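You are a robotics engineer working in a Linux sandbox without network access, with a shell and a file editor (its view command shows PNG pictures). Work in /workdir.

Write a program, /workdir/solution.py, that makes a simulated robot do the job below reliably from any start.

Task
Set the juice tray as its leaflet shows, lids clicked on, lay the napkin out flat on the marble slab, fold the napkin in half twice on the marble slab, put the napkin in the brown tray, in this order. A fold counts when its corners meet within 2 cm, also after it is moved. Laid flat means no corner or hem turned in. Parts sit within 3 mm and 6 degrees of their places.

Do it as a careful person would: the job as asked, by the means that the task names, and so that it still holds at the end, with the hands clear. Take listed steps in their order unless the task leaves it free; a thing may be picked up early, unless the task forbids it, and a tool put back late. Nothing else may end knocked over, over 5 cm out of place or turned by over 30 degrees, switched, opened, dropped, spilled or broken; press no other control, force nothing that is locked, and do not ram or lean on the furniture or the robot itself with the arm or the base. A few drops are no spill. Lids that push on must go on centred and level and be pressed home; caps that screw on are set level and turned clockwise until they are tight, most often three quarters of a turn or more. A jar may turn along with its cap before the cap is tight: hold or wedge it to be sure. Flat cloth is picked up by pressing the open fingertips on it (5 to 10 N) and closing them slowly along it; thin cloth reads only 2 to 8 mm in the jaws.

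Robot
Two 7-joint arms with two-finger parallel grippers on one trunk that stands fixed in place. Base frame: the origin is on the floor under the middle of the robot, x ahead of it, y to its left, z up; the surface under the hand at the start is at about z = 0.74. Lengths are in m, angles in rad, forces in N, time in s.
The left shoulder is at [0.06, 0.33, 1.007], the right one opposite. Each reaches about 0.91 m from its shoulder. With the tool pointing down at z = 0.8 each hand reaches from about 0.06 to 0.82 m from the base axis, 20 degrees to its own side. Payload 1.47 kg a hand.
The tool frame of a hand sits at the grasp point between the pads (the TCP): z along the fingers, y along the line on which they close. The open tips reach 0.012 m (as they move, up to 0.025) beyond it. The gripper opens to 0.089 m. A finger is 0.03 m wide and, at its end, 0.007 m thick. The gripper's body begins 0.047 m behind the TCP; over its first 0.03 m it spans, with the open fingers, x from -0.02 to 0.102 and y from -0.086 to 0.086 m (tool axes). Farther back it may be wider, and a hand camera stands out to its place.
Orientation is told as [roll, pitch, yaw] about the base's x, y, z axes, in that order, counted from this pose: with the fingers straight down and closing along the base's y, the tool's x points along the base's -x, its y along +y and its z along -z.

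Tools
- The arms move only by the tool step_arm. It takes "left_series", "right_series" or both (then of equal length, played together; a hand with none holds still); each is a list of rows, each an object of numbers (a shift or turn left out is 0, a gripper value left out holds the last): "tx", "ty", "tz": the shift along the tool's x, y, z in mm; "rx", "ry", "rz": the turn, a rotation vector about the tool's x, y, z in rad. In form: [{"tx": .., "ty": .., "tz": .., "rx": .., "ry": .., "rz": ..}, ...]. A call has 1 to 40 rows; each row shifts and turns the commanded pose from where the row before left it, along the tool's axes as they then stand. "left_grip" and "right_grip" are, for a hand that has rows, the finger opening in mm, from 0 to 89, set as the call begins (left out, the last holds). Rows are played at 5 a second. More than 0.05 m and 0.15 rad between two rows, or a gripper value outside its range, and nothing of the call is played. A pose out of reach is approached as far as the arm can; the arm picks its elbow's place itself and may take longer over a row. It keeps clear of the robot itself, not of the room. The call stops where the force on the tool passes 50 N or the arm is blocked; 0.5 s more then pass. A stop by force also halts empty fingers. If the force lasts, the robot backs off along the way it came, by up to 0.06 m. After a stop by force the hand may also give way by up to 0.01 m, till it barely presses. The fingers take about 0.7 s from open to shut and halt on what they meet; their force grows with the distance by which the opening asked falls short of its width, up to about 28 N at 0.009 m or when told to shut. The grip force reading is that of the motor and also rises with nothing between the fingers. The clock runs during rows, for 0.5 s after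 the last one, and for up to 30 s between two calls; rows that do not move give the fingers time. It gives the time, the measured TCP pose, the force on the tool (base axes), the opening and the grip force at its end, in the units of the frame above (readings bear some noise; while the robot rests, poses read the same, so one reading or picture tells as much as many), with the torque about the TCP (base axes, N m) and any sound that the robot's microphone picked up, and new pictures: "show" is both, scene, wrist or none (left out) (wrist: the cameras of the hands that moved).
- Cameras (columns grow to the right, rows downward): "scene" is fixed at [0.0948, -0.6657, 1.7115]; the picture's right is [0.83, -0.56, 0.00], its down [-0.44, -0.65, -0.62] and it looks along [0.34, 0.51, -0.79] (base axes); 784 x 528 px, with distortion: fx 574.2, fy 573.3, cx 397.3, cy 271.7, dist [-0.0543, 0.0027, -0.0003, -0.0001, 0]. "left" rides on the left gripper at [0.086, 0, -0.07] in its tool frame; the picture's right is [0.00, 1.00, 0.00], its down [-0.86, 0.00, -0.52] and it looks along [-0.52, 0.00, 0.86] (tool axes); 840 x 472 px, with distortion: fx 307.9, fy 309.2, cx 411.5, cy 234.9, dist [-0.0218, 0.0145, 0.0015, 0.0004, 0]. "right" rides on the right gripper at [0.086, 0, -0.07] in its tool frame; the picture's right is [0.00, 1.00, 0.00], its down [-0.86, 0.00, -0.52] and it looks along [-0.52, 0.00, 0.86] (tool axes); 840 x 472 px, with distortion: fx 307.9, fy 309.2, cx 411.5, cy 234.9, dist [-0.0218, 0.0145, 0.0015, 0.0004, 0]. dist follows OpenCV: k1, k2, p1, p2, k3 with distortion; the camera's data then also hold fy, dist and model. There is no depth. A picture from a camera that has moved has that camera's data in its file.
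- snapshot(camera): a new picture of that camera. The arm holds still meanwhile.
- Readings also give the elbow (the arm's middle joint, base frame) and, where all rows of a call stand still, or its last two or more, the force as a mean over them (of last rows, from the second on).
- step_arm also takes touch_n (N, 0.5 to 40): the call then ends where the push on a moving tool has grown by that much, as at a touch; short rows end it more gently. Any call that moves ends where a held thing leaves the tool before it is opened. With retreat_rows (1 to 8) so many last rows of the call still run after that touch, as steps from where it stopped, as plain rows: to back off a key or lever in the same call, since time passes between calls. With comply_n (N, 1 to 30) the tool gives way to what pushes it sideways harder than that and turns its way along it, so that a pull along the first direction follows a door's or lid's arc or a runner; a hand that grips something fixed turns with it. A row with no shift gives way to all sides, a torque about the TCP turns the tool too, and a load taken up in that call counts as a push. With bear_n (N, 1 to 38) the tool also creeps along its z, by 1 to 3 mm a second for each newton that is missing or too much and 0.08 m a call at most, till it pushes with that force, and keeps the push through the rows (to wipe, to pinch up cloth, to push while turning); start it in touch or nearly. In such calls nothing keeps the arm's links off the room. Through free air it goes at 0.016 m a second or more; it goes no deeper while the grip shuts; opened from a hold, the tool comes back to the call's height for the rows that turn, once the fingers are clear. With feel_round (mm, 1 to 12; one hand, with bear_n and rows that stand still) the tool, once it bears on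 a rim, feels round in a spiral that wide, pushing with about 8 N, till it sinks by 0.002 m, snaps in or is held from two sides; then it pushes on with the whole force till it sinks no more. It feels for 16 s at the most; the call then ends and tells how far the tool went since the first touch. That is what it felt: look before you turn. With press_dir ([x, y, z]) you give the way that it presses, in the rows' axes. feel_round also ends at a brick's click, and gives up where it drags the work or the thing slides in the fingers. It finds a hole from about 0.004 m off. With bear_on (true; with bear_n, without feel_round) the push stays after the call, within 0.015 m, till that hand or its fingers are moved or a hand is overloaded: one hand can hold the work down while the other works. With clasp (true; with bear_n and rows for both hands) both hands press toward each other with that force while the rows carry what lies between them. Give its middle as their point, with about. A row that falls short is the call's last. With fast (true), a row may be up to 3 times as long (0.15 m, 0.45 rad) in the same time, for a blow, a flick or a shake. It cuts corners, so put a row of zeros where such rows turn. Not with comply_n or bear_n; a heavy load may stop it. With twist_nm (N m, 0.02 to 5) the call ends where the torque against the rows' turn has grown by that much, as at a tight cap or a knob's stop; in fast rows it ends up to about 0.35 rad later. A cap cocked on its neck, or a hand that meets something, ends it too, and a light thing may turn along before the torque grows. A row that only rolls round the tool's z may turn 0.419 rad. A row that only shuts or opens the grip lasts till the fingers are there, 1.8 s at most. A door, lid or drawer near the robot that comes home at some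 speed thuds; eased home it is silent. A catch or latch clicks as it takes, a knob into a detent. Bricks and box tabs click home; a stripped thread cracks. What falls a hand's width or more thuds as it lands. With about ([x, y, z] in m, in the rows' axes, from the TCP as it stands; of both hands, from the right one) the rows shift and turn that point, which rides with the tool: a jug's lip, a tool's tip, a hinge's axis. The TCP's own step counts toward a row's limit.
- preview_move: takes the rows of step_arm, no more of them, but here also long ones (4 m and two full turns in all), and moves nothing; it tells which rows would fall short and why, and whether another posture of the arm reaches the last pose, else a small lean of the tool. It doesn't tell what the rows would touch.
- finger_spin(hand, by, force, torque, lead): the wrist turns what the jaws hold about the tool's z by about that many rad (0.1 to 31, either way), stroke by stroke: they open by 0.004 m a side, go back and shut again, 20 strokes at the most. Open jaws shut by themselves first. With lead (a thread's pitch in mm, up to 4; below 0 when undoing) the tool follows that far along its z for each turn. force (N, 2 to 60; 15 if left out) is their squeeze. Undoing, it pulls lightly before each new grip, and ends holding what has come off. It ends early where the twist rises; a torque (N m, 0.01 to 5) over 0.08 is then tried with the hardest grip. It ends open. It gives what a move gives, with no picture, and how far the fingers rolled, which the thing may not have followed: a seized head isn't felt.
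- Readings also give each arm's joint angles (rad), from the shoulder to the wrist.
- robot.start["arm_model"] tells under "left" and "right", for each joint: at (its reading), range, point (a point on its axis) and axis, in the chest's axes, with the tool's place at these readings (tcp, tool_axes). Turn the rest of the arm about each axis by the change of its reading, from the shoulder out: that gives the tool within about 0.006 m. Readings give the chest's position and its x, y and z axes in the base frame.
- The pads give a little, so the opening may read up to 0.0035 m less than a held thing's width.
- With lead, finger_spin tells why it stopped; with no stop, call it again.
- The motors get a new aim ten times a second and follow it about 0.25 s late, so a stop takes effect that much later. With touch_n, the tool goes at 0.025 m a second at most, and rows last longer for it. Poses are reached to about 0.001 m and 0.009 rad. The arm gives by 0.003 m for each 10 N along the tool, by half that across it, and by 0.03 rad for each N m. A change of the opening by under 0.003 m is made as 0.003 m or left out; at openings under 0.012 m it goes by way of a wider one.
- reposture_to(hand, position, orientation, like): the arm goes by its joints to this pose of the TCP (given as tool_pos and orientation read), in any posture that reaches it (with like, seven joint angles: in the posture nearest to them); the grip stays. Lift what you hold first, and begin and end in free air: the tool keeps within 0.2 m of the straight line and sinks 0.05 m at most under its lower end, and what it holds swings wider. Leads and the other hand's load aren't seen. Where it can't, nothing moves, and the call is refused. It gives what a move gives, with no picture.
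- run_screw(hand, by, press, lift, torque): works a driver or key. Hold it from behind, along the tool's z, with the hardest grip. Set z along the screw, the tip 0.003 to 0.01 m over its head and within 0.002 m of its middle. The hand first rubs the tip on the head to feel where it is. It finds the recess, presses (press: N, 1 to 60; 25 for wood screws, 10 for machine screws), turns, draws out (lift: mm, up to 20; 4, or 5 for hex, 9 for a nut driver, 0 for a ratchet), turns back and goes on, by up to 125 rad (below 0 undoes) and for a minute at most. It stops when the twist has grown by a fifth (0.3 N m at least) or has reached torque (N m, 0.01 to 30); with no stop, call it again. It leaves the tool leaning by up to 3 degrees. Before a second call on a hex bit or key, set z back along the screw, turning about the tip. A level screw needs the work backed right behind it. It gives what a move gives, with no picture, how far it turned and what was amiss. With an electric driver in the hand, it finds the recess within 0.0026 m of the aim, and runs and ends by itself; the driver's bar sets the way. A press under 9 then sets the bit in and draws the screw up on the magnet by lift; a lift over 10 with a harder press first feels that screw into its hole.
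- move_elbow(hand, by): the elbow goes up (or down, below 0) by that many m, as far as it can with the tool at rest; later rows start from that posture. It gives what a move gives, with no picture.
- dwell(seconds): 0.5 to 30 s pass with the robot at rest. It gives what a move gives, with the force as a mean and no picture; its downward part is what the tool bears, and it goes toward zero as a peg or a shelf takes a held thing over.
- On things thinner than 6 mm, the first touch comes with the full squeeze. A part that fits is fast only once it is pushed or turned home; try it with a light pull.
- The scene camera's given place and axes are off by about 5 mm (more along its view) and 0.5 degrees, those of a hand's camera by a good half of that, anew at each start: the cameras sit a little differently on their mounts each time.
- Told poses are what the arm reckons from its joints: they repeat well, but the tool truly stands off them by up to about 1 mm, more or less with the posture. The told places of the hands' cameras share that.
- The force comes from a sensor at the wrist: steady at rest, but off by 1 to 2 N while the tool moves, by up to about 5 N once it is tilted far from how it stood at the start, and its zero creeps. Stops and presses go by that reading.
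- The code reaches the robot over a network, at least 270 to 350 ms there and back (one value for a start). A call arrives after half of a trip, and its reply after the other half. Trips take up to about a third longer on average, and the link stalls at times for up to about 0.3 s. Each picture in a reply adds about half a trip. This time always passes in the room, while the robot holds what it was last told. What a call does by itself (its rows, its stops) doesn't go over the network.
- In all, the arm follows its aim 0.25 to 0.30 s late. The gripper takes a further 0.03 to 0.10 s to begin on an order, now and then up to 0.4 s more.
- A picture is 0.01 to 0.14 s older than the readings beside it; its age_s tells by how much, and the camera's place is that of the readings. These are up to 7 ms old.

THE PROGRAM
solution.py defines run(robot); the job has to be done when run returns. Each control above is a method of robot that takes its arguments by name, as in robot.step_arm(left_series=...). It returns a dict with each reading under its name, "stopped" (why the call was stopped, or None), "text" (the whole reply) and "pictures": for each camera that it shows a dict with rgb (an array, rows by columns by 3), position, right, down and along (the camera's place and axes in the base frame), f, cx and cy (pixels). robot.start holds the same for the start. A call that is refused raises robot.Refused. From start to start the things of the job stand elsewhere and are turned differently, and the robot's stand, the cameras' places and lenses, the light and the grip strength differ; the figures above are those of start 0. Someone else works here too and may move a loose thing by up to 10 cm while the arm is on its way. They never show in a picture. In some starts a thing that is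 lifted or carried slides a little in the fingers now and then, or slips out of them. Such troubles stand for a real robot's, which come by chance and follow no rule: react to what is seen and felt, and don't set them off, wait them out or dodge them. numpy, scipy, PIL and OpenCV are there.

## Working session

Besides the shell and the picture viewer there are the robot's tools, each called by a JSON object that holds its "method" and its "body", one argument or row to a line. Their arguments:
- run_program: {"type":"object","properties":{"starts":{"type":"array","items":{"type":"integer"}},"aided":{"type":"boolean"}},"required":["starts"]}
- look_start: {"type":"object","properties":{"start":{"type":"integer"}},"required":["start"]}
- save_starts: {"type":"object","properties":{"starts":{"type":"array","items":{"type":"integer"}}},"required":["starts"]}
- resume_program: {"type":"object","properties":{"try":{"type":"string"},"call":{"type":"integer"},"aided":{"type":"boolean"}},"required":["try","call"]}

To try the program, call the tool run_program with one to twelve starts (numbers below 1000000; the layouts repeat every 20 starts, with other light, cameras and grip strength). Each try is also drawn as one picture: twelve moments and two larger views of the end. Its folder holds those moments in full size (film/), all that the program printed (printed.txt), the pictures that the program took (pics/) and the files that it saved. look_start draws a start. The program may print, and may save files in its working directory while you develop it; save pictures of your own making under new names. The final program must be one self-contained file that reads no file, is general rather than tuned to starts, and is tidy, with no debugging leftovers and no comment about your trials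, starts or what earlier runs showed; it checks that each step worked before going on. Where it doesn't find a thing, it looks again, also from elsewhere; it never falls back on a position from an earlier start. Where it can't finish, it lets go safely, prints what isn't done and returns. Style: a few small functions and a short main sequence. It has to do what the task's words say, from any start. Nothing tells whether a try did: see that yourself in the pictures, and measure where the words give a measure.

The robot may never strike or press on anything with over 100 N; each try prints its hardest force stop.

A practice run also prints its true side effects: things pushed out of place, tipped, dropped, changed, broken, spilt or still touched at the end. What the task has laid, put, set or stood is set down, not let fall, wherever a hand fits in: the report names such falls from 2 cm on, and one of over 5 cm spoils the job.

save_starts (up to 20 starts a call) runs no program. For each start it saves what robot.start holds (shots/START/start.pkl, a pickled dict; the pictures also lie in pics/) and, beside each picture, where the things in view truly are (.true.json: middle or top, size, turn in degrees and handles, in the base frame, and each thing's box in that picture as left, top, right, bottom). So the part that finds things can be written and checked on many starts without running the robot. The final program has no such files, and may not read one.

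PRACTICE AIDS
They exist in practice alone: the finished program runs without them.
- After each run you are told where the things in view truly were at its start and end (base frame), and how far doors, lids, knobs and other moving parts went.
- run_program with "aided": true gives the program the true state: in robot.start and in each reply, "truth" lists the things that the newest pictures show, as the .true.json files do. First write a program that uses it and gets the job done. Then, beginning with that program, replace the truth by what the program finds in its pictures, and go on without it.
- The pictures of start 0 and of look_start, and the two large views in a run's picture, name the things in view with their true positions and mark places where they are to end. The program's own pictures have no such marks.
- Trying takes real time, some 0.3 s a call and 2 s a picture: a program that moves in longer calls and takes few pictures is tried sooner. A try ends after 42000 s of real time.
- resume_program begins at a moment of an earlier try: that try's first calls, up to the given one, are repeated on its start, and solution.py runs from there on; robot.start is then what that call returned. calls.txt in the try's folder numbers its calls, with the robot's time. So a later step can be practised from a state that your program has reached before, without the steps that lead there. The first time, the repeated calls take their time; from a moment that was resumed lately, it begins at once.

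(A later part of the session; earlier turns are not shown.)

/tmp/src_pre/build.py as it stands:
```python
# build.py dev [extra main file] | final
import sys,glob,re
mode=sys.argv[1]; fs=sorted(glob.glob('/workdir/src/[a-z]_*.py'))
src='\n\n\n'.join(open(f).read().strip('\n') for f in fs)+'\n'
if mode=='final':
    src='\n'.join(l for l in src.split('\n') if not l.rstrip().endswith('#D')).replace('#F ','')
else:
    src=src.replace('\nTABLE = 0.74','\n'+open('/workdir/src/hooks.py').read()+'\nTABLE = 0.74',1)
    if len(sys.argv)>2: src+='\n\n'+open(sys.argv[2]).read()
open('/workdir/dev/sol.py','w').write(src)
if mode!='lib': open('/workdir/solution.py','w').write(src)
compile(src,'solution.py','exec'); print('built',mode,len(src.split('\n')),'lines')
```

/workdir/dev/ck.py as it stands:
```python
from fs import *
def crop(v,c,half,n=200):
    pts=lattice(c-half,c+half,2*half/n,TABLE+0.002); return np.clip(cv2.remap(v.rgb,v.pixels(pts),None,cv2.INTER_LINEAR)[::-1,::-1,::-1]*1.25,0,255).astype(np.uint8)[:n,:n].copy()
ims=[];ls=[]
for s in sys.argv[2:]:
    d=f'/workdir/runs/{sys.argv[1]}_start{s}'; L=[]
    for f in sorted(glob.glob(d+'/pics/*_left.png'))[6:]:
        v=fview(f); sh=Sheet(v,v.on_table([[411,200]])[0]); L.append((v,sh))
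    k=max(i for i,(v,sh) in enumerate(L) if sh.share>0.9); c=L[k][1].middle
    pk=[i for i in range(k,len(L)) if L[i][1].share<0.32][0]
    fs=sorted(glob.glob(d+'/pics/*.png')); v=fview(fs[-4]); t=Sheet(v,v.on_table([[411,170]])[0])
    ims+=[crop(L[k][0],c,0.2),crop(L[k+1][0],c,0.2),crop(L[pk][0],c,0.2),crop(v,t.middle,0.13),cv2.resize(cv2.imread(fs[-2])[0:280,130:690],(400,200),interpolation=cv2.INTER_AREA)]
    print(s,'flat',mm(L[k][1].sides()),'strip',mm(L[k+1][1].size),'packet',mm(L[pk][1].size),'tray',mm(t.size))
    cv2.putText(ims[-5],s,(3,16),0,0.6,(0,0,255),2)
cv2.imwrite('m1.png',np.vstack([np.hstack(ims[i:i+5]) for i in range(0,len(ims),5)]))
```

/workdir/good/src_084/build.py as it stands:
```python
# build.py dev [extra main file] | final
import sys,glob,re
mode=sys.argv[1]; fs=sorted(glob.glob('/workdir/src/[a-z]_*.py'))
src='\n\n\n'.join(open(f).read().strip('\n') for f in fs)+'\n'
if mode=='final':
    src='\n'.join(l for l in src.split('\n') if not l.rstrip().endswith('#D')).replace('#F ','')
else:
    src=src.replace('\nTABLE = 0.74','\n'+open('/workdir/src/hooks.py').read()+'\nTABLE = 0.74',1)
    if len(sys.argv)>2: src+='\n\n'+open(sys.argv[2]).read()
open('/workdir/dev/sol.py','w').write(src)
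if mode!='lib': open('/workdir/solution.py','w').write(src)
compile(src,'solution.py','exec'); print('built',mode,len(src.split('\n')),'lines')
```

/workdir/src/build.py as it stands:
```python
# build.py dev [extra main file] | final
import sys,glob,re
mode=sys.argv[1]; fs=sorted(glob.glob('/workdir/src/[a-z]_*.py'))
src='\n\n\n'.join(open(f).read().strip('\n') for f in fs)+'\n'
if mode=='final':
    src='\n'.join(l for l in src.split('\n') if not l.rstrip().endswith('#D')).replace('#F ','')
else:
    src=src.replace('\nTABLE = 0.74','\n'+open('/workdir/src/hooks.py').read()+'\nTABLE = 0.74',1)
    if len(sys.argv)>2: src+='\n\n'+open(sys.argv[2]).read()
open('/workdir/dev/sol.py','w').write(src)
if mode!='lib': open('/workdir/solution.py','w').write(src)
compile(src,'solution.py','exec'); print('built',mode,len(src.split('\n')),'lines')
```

View /workdir/dev/m2.png

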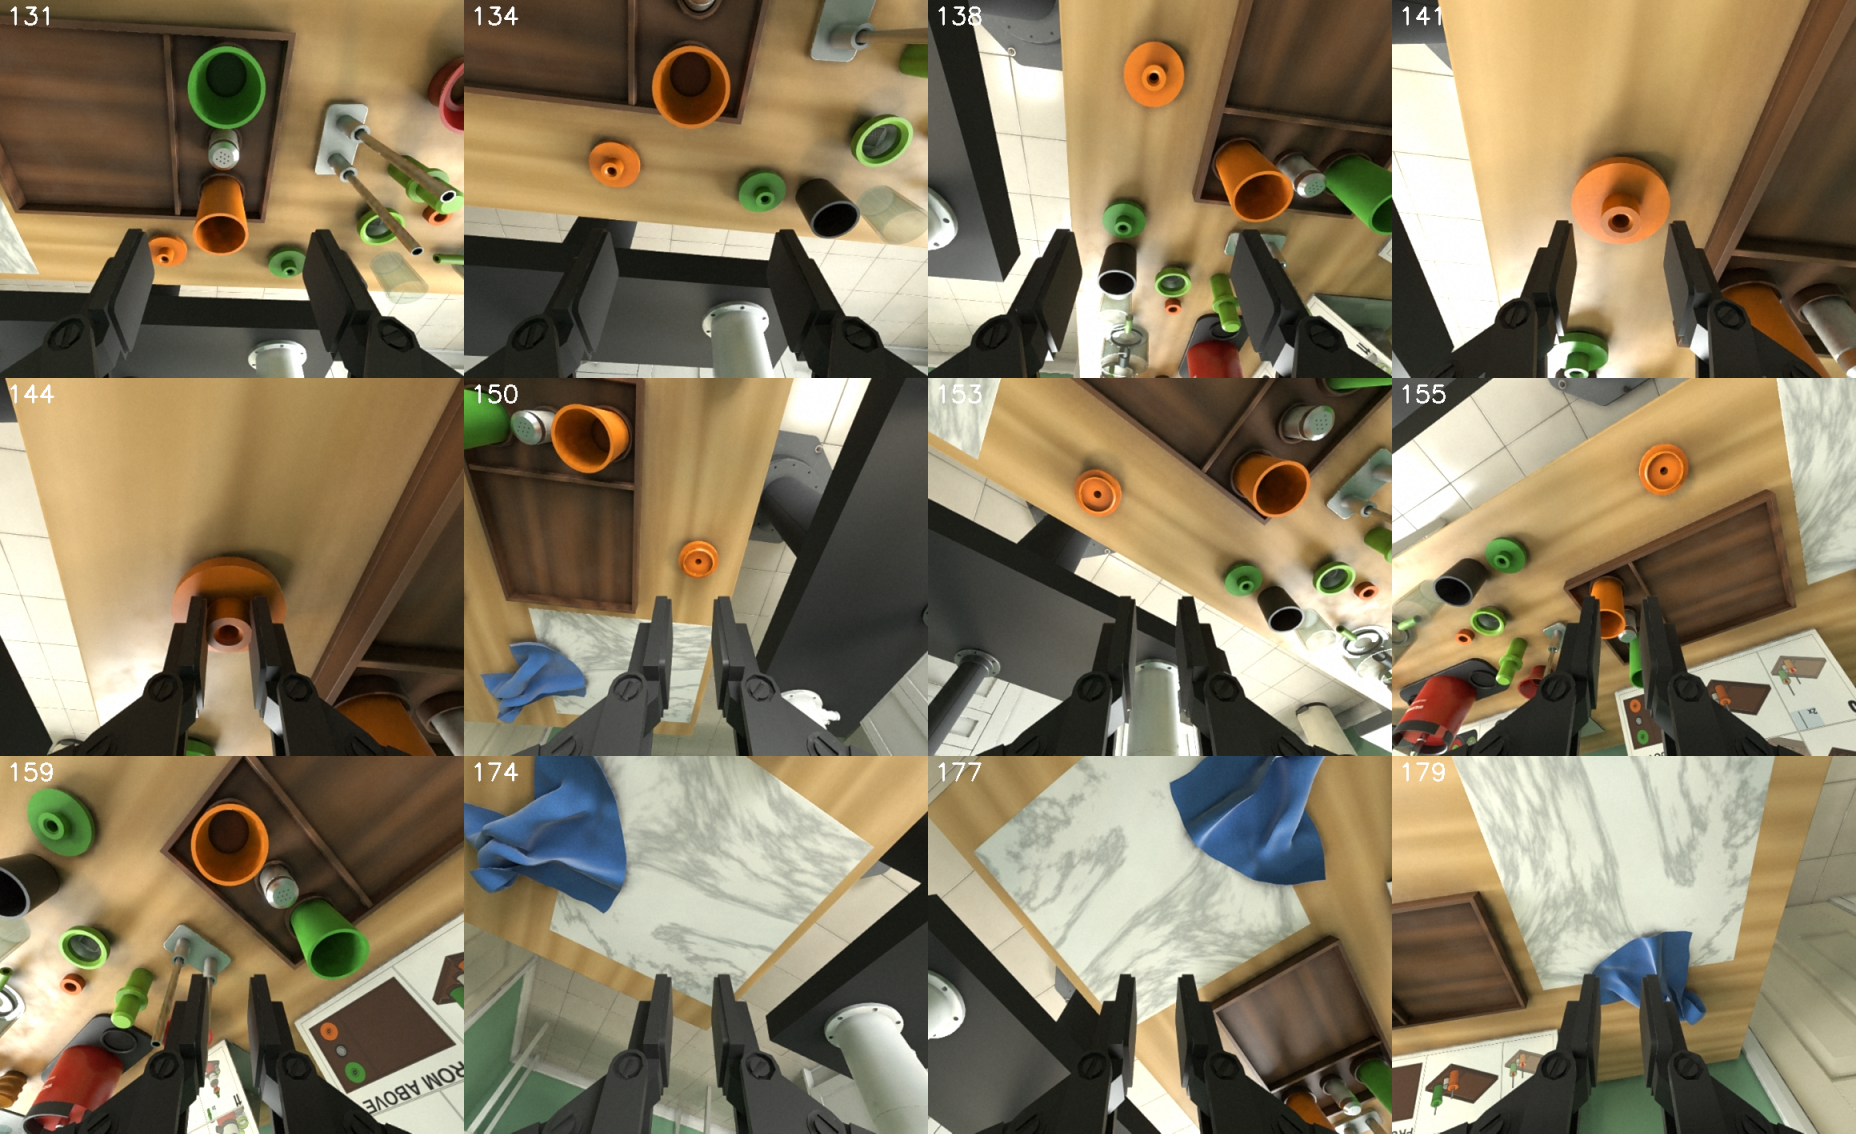

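View /workdir/dev/m1.png

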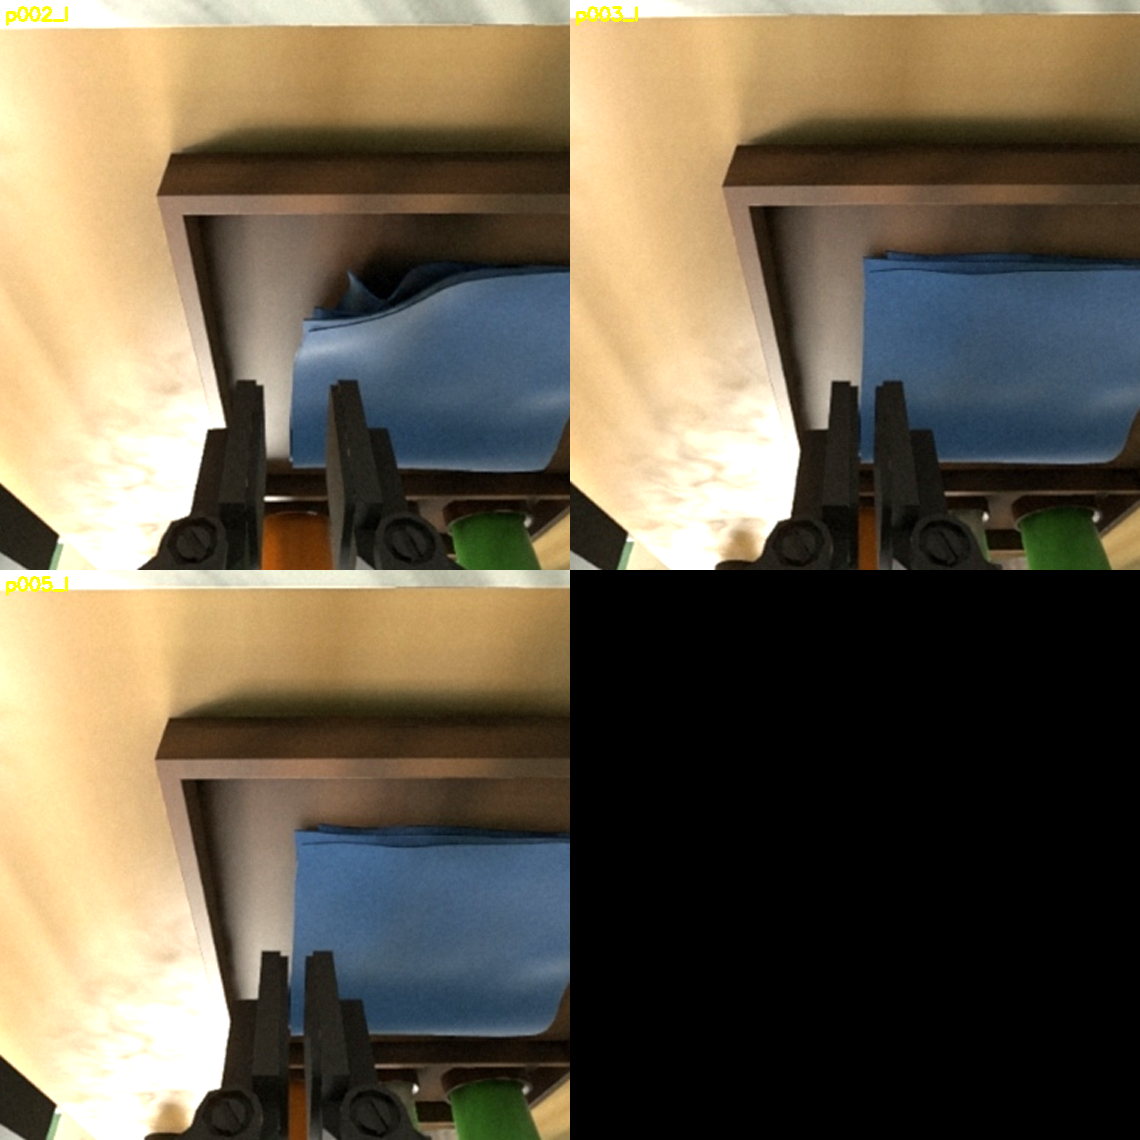

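```bash
cd /workdir && python src/build.py lib && cmp solution.py good/sol_084.py && echo SAME && cd dev && rm -f m1.png m2.png && python ck.py 084 148 149 150 151 152 153 && cp m1.png m2.png && python ck.py 084 154 155 156 157 158 159; ls -la m1.png m2.png
```

```text
built lib 1559 lines
SAME
148 flat [265,266,268,268] strip [138,274] packet [140,135] tray [144,140]
149 flat [273,275,274,272] strip [139,284] packet [144,142] tray [144,144]
150 flat [273,275,275,272] strip [140,282] packet [145,143] tray [143,142]
151 flat [269,269,268,267] strip [137,281] packet [140,138] tray [143,141]
152 flat [269,268,267,266] strip [136,278] packet [140,138] tray [142,141]
153 flat [269,269,271,267] strip [136,275] packet [140,139] tray [142,140]
154 flat [273,274,272,272] strip [140,283] packet [143,140] tray [144,141]
155 flat [270,268,267,265] strip [136,278] packet [140,141] tray [141,141]
156 flat [267,270,269,266] strip [137,279] packet [140,139] tray [141,140]
157 flat [271,271,272,270] strip [139,284] packet [143,143] tray [143,142]
158 flat [270,271,268,265] strip [139,276] packet [144,141] tray [143,142]
159 flat [267,268,268,265] strip [138,280] packet [141,139] tray [145,140]
-rw-r--r-- 1 agent agent 2209262 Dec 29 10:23 m1.png
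-rw-r--r-- 1 agent agent 2222244 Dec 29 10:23 m2.png
```

View /workdir/dev/m2.png

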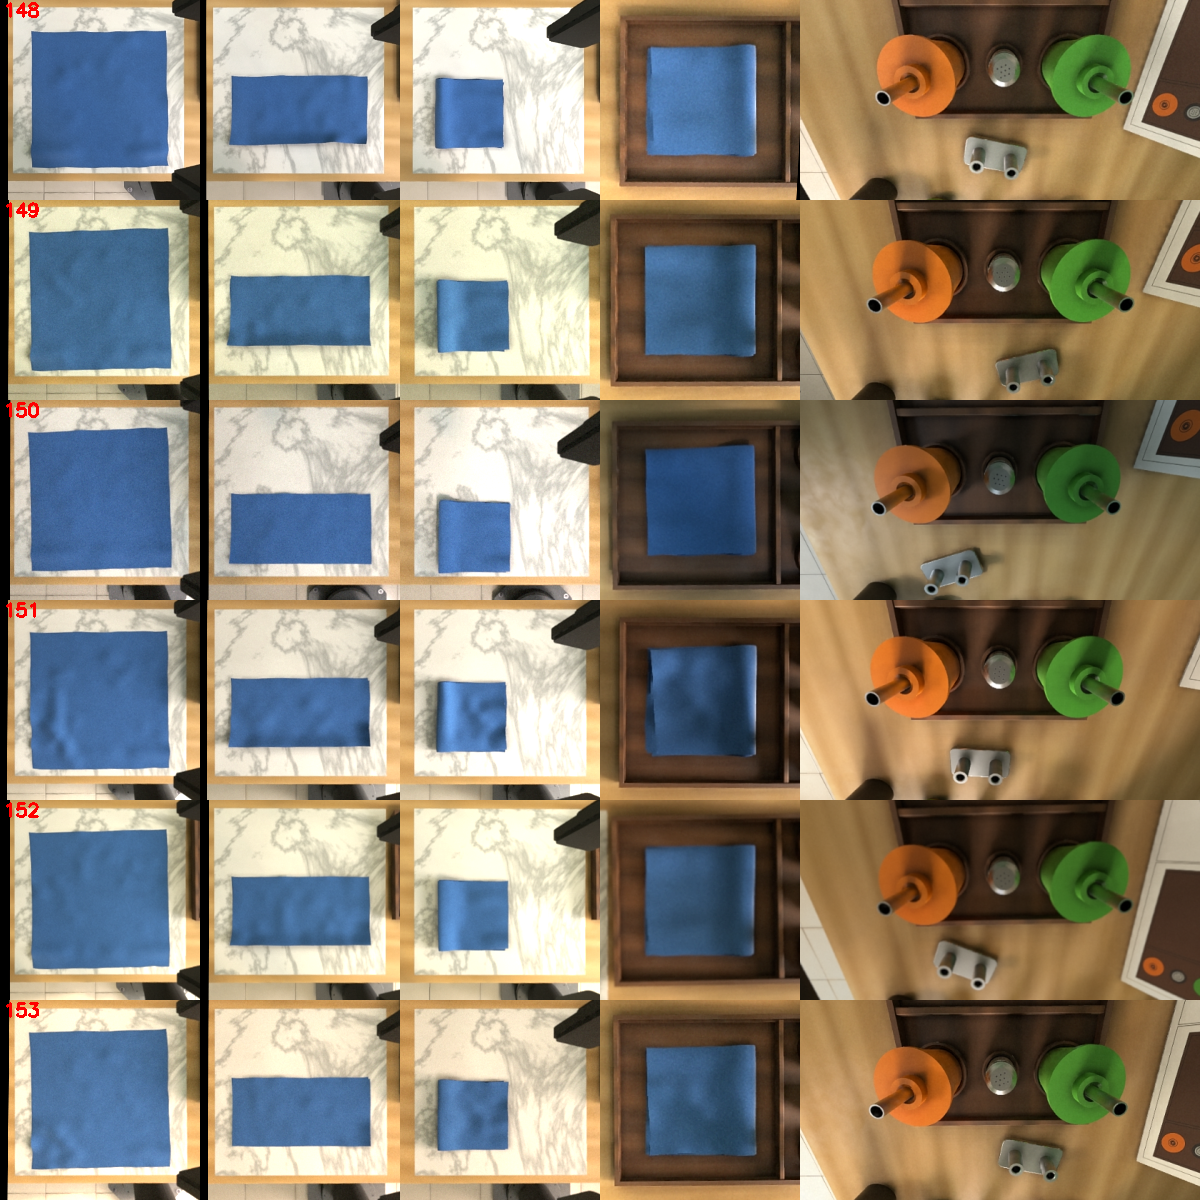

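View /workdir/dev/m1.png

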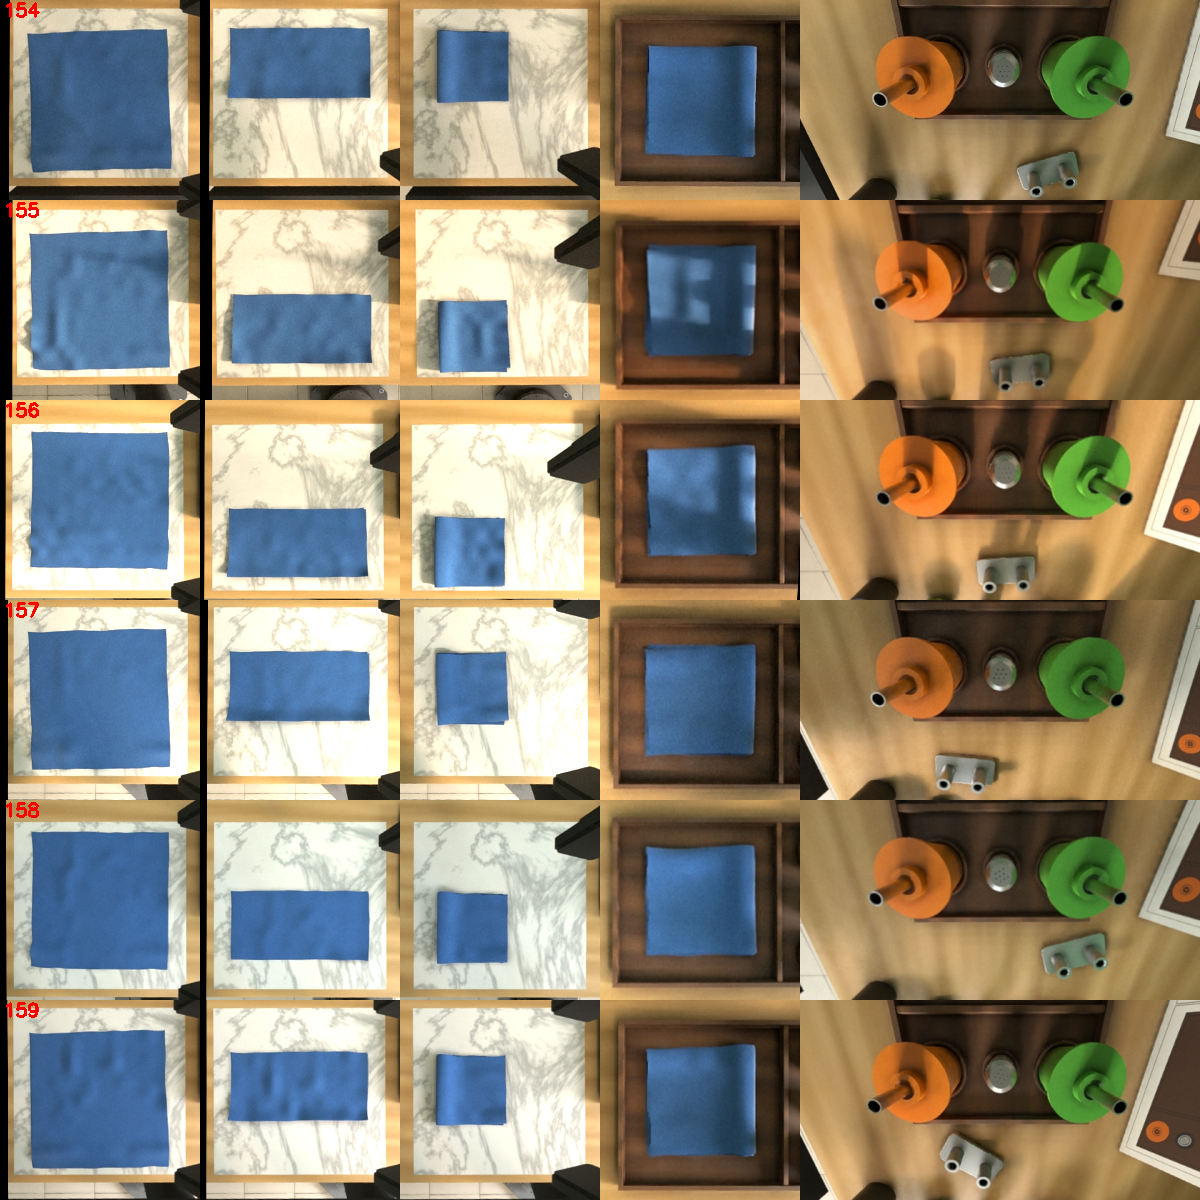

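```bash
cd /workdir && cmp solution.py good/sol_084.py && echo "identical to the tested build"; wc -l solution.py; python -m py_compile solution.py && echo compiles; echo "--- imports"; grep -nE '^\s*(import|from) ' solution.py; echo "--- file access / truth / debug words"; grep -nEi 'open\(|imread|imwrite|np\.load|np\.save|pickle|truth|debug|dbg|TODO|trial|start [0-9]|run [0-9]' solution.py; echo "--- prints"; grep -n 'print(' solution.py; echo "--- head"; sed -n 1,30p solution.py; echo "--- tail"; tail -45 solution.py
```

```text
identical to the tested build
1408 solution.py
compiles
--- imports
2:from dataclasses import dataclass
3:from functools import cached_property
5:import cv2
6:import numpy as np
7:from scipy import ndimage
8:from scipy.optimize import least_squares
9:from scipy.spatial.transform import Rotation
--- file access / truth / debug words
--- prints
926:            print(f"The {name} slipped out of the fingers.")
1382:            print("The fingers lost the napkin or did not get it.")
1402:        print("The tray is set and the folded napkin lies in it.")
1404:        print(f"Not finished: {trouble}. Any steps after that one are not done either.")
--- head
"""Sets the juice tray, then lays the napkin flat, folds it twice and puts it in the tray."""
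from dataclasses import dataclass
from functools import cached_property

import cv2
import numpy as np
from scipy import ndimage
from scipy.optimize import least_squares
from scipy.spatial.transform import Rotation

TABLE = 0.74
TIP = 0.025                       # nearly shut fingertips beyond the TCP
OPEN = 0.089
SHOULDER = {"left": np.array([0.06, 0.33]), "right": np.array([0.06, -0.33])}
FINGERS_DOWN = np.diag([-1.0, 1.0, -1.0])
UP = np.array([0.0, 0.0, 1.0])


class Trouble(Exception):
    """A step that could not be done."""


class Slipped(Exception):
    """The fingers have lost what they should hold."""


# ---------------------------------------------------------------- geometry

def vec(*values):
    return np.array(values, float)
--- tail
    def is_in_tray(self):
        return self.is_packet() and abs(self.sheet.outline - self.tray).max() < 0.105


def do_napkin(rig, slab, tray):
    """Takes the steps in turn; a step that has changed nothing is repeated, a spoilt fold begun anew."""
    napkin, stage = Napkin(rig, slab, tray), 0
    steps = ((napkin.lay_flat, napkin.is_flat),
             (napkin.fold_once, napkin.is_strip),
             (napkin.slide_strip, lambda: napkin.is_strip() and napkin.juts(SIDE)),
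             (napkin.fold_again, napkin.is_packet),
             (napkin.slide_packet, lambda: napkin.is_packet() and napkin.juts(SIDE / 2)),
             (napkin.put_in_tray, napkin.is_in_tray))
    for _ in range(ROUNDS):
        step = steps[stage][0]
        try:
            place = step()
        except Slipped:
            print("The fingers lost the napkin or did not get it.")
            for hand in HANDS:
                set_down(rig, hand)
            place = slab
        napkin.find(place)
        while stage >= 0 and not steps[stage][1]():
            stage -= 1
        stage += 1
        if stage == len(steps):
            return
    raise Trouble("the napkin is not folded and in the tray")


def run(robot):
    rig = Rig(robot)
    try:
        scene = Scene(rig, find_slab(rig))
        set_tray(scene)
        do_napkin(rig, scene.slab, scene.tray()[0])
        check_tray(scene)
        print("The tray is set and the folded napkin lies in it.")
    except (Trouble, robot.Refused) as trouble:
        print(f"Not finished: {trouble}. Any steps after that one are not done either.")
        for hand in HANDS:
            set_down(rig, hand)
    for hand in HANDS:
        rig.park(hand)
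```

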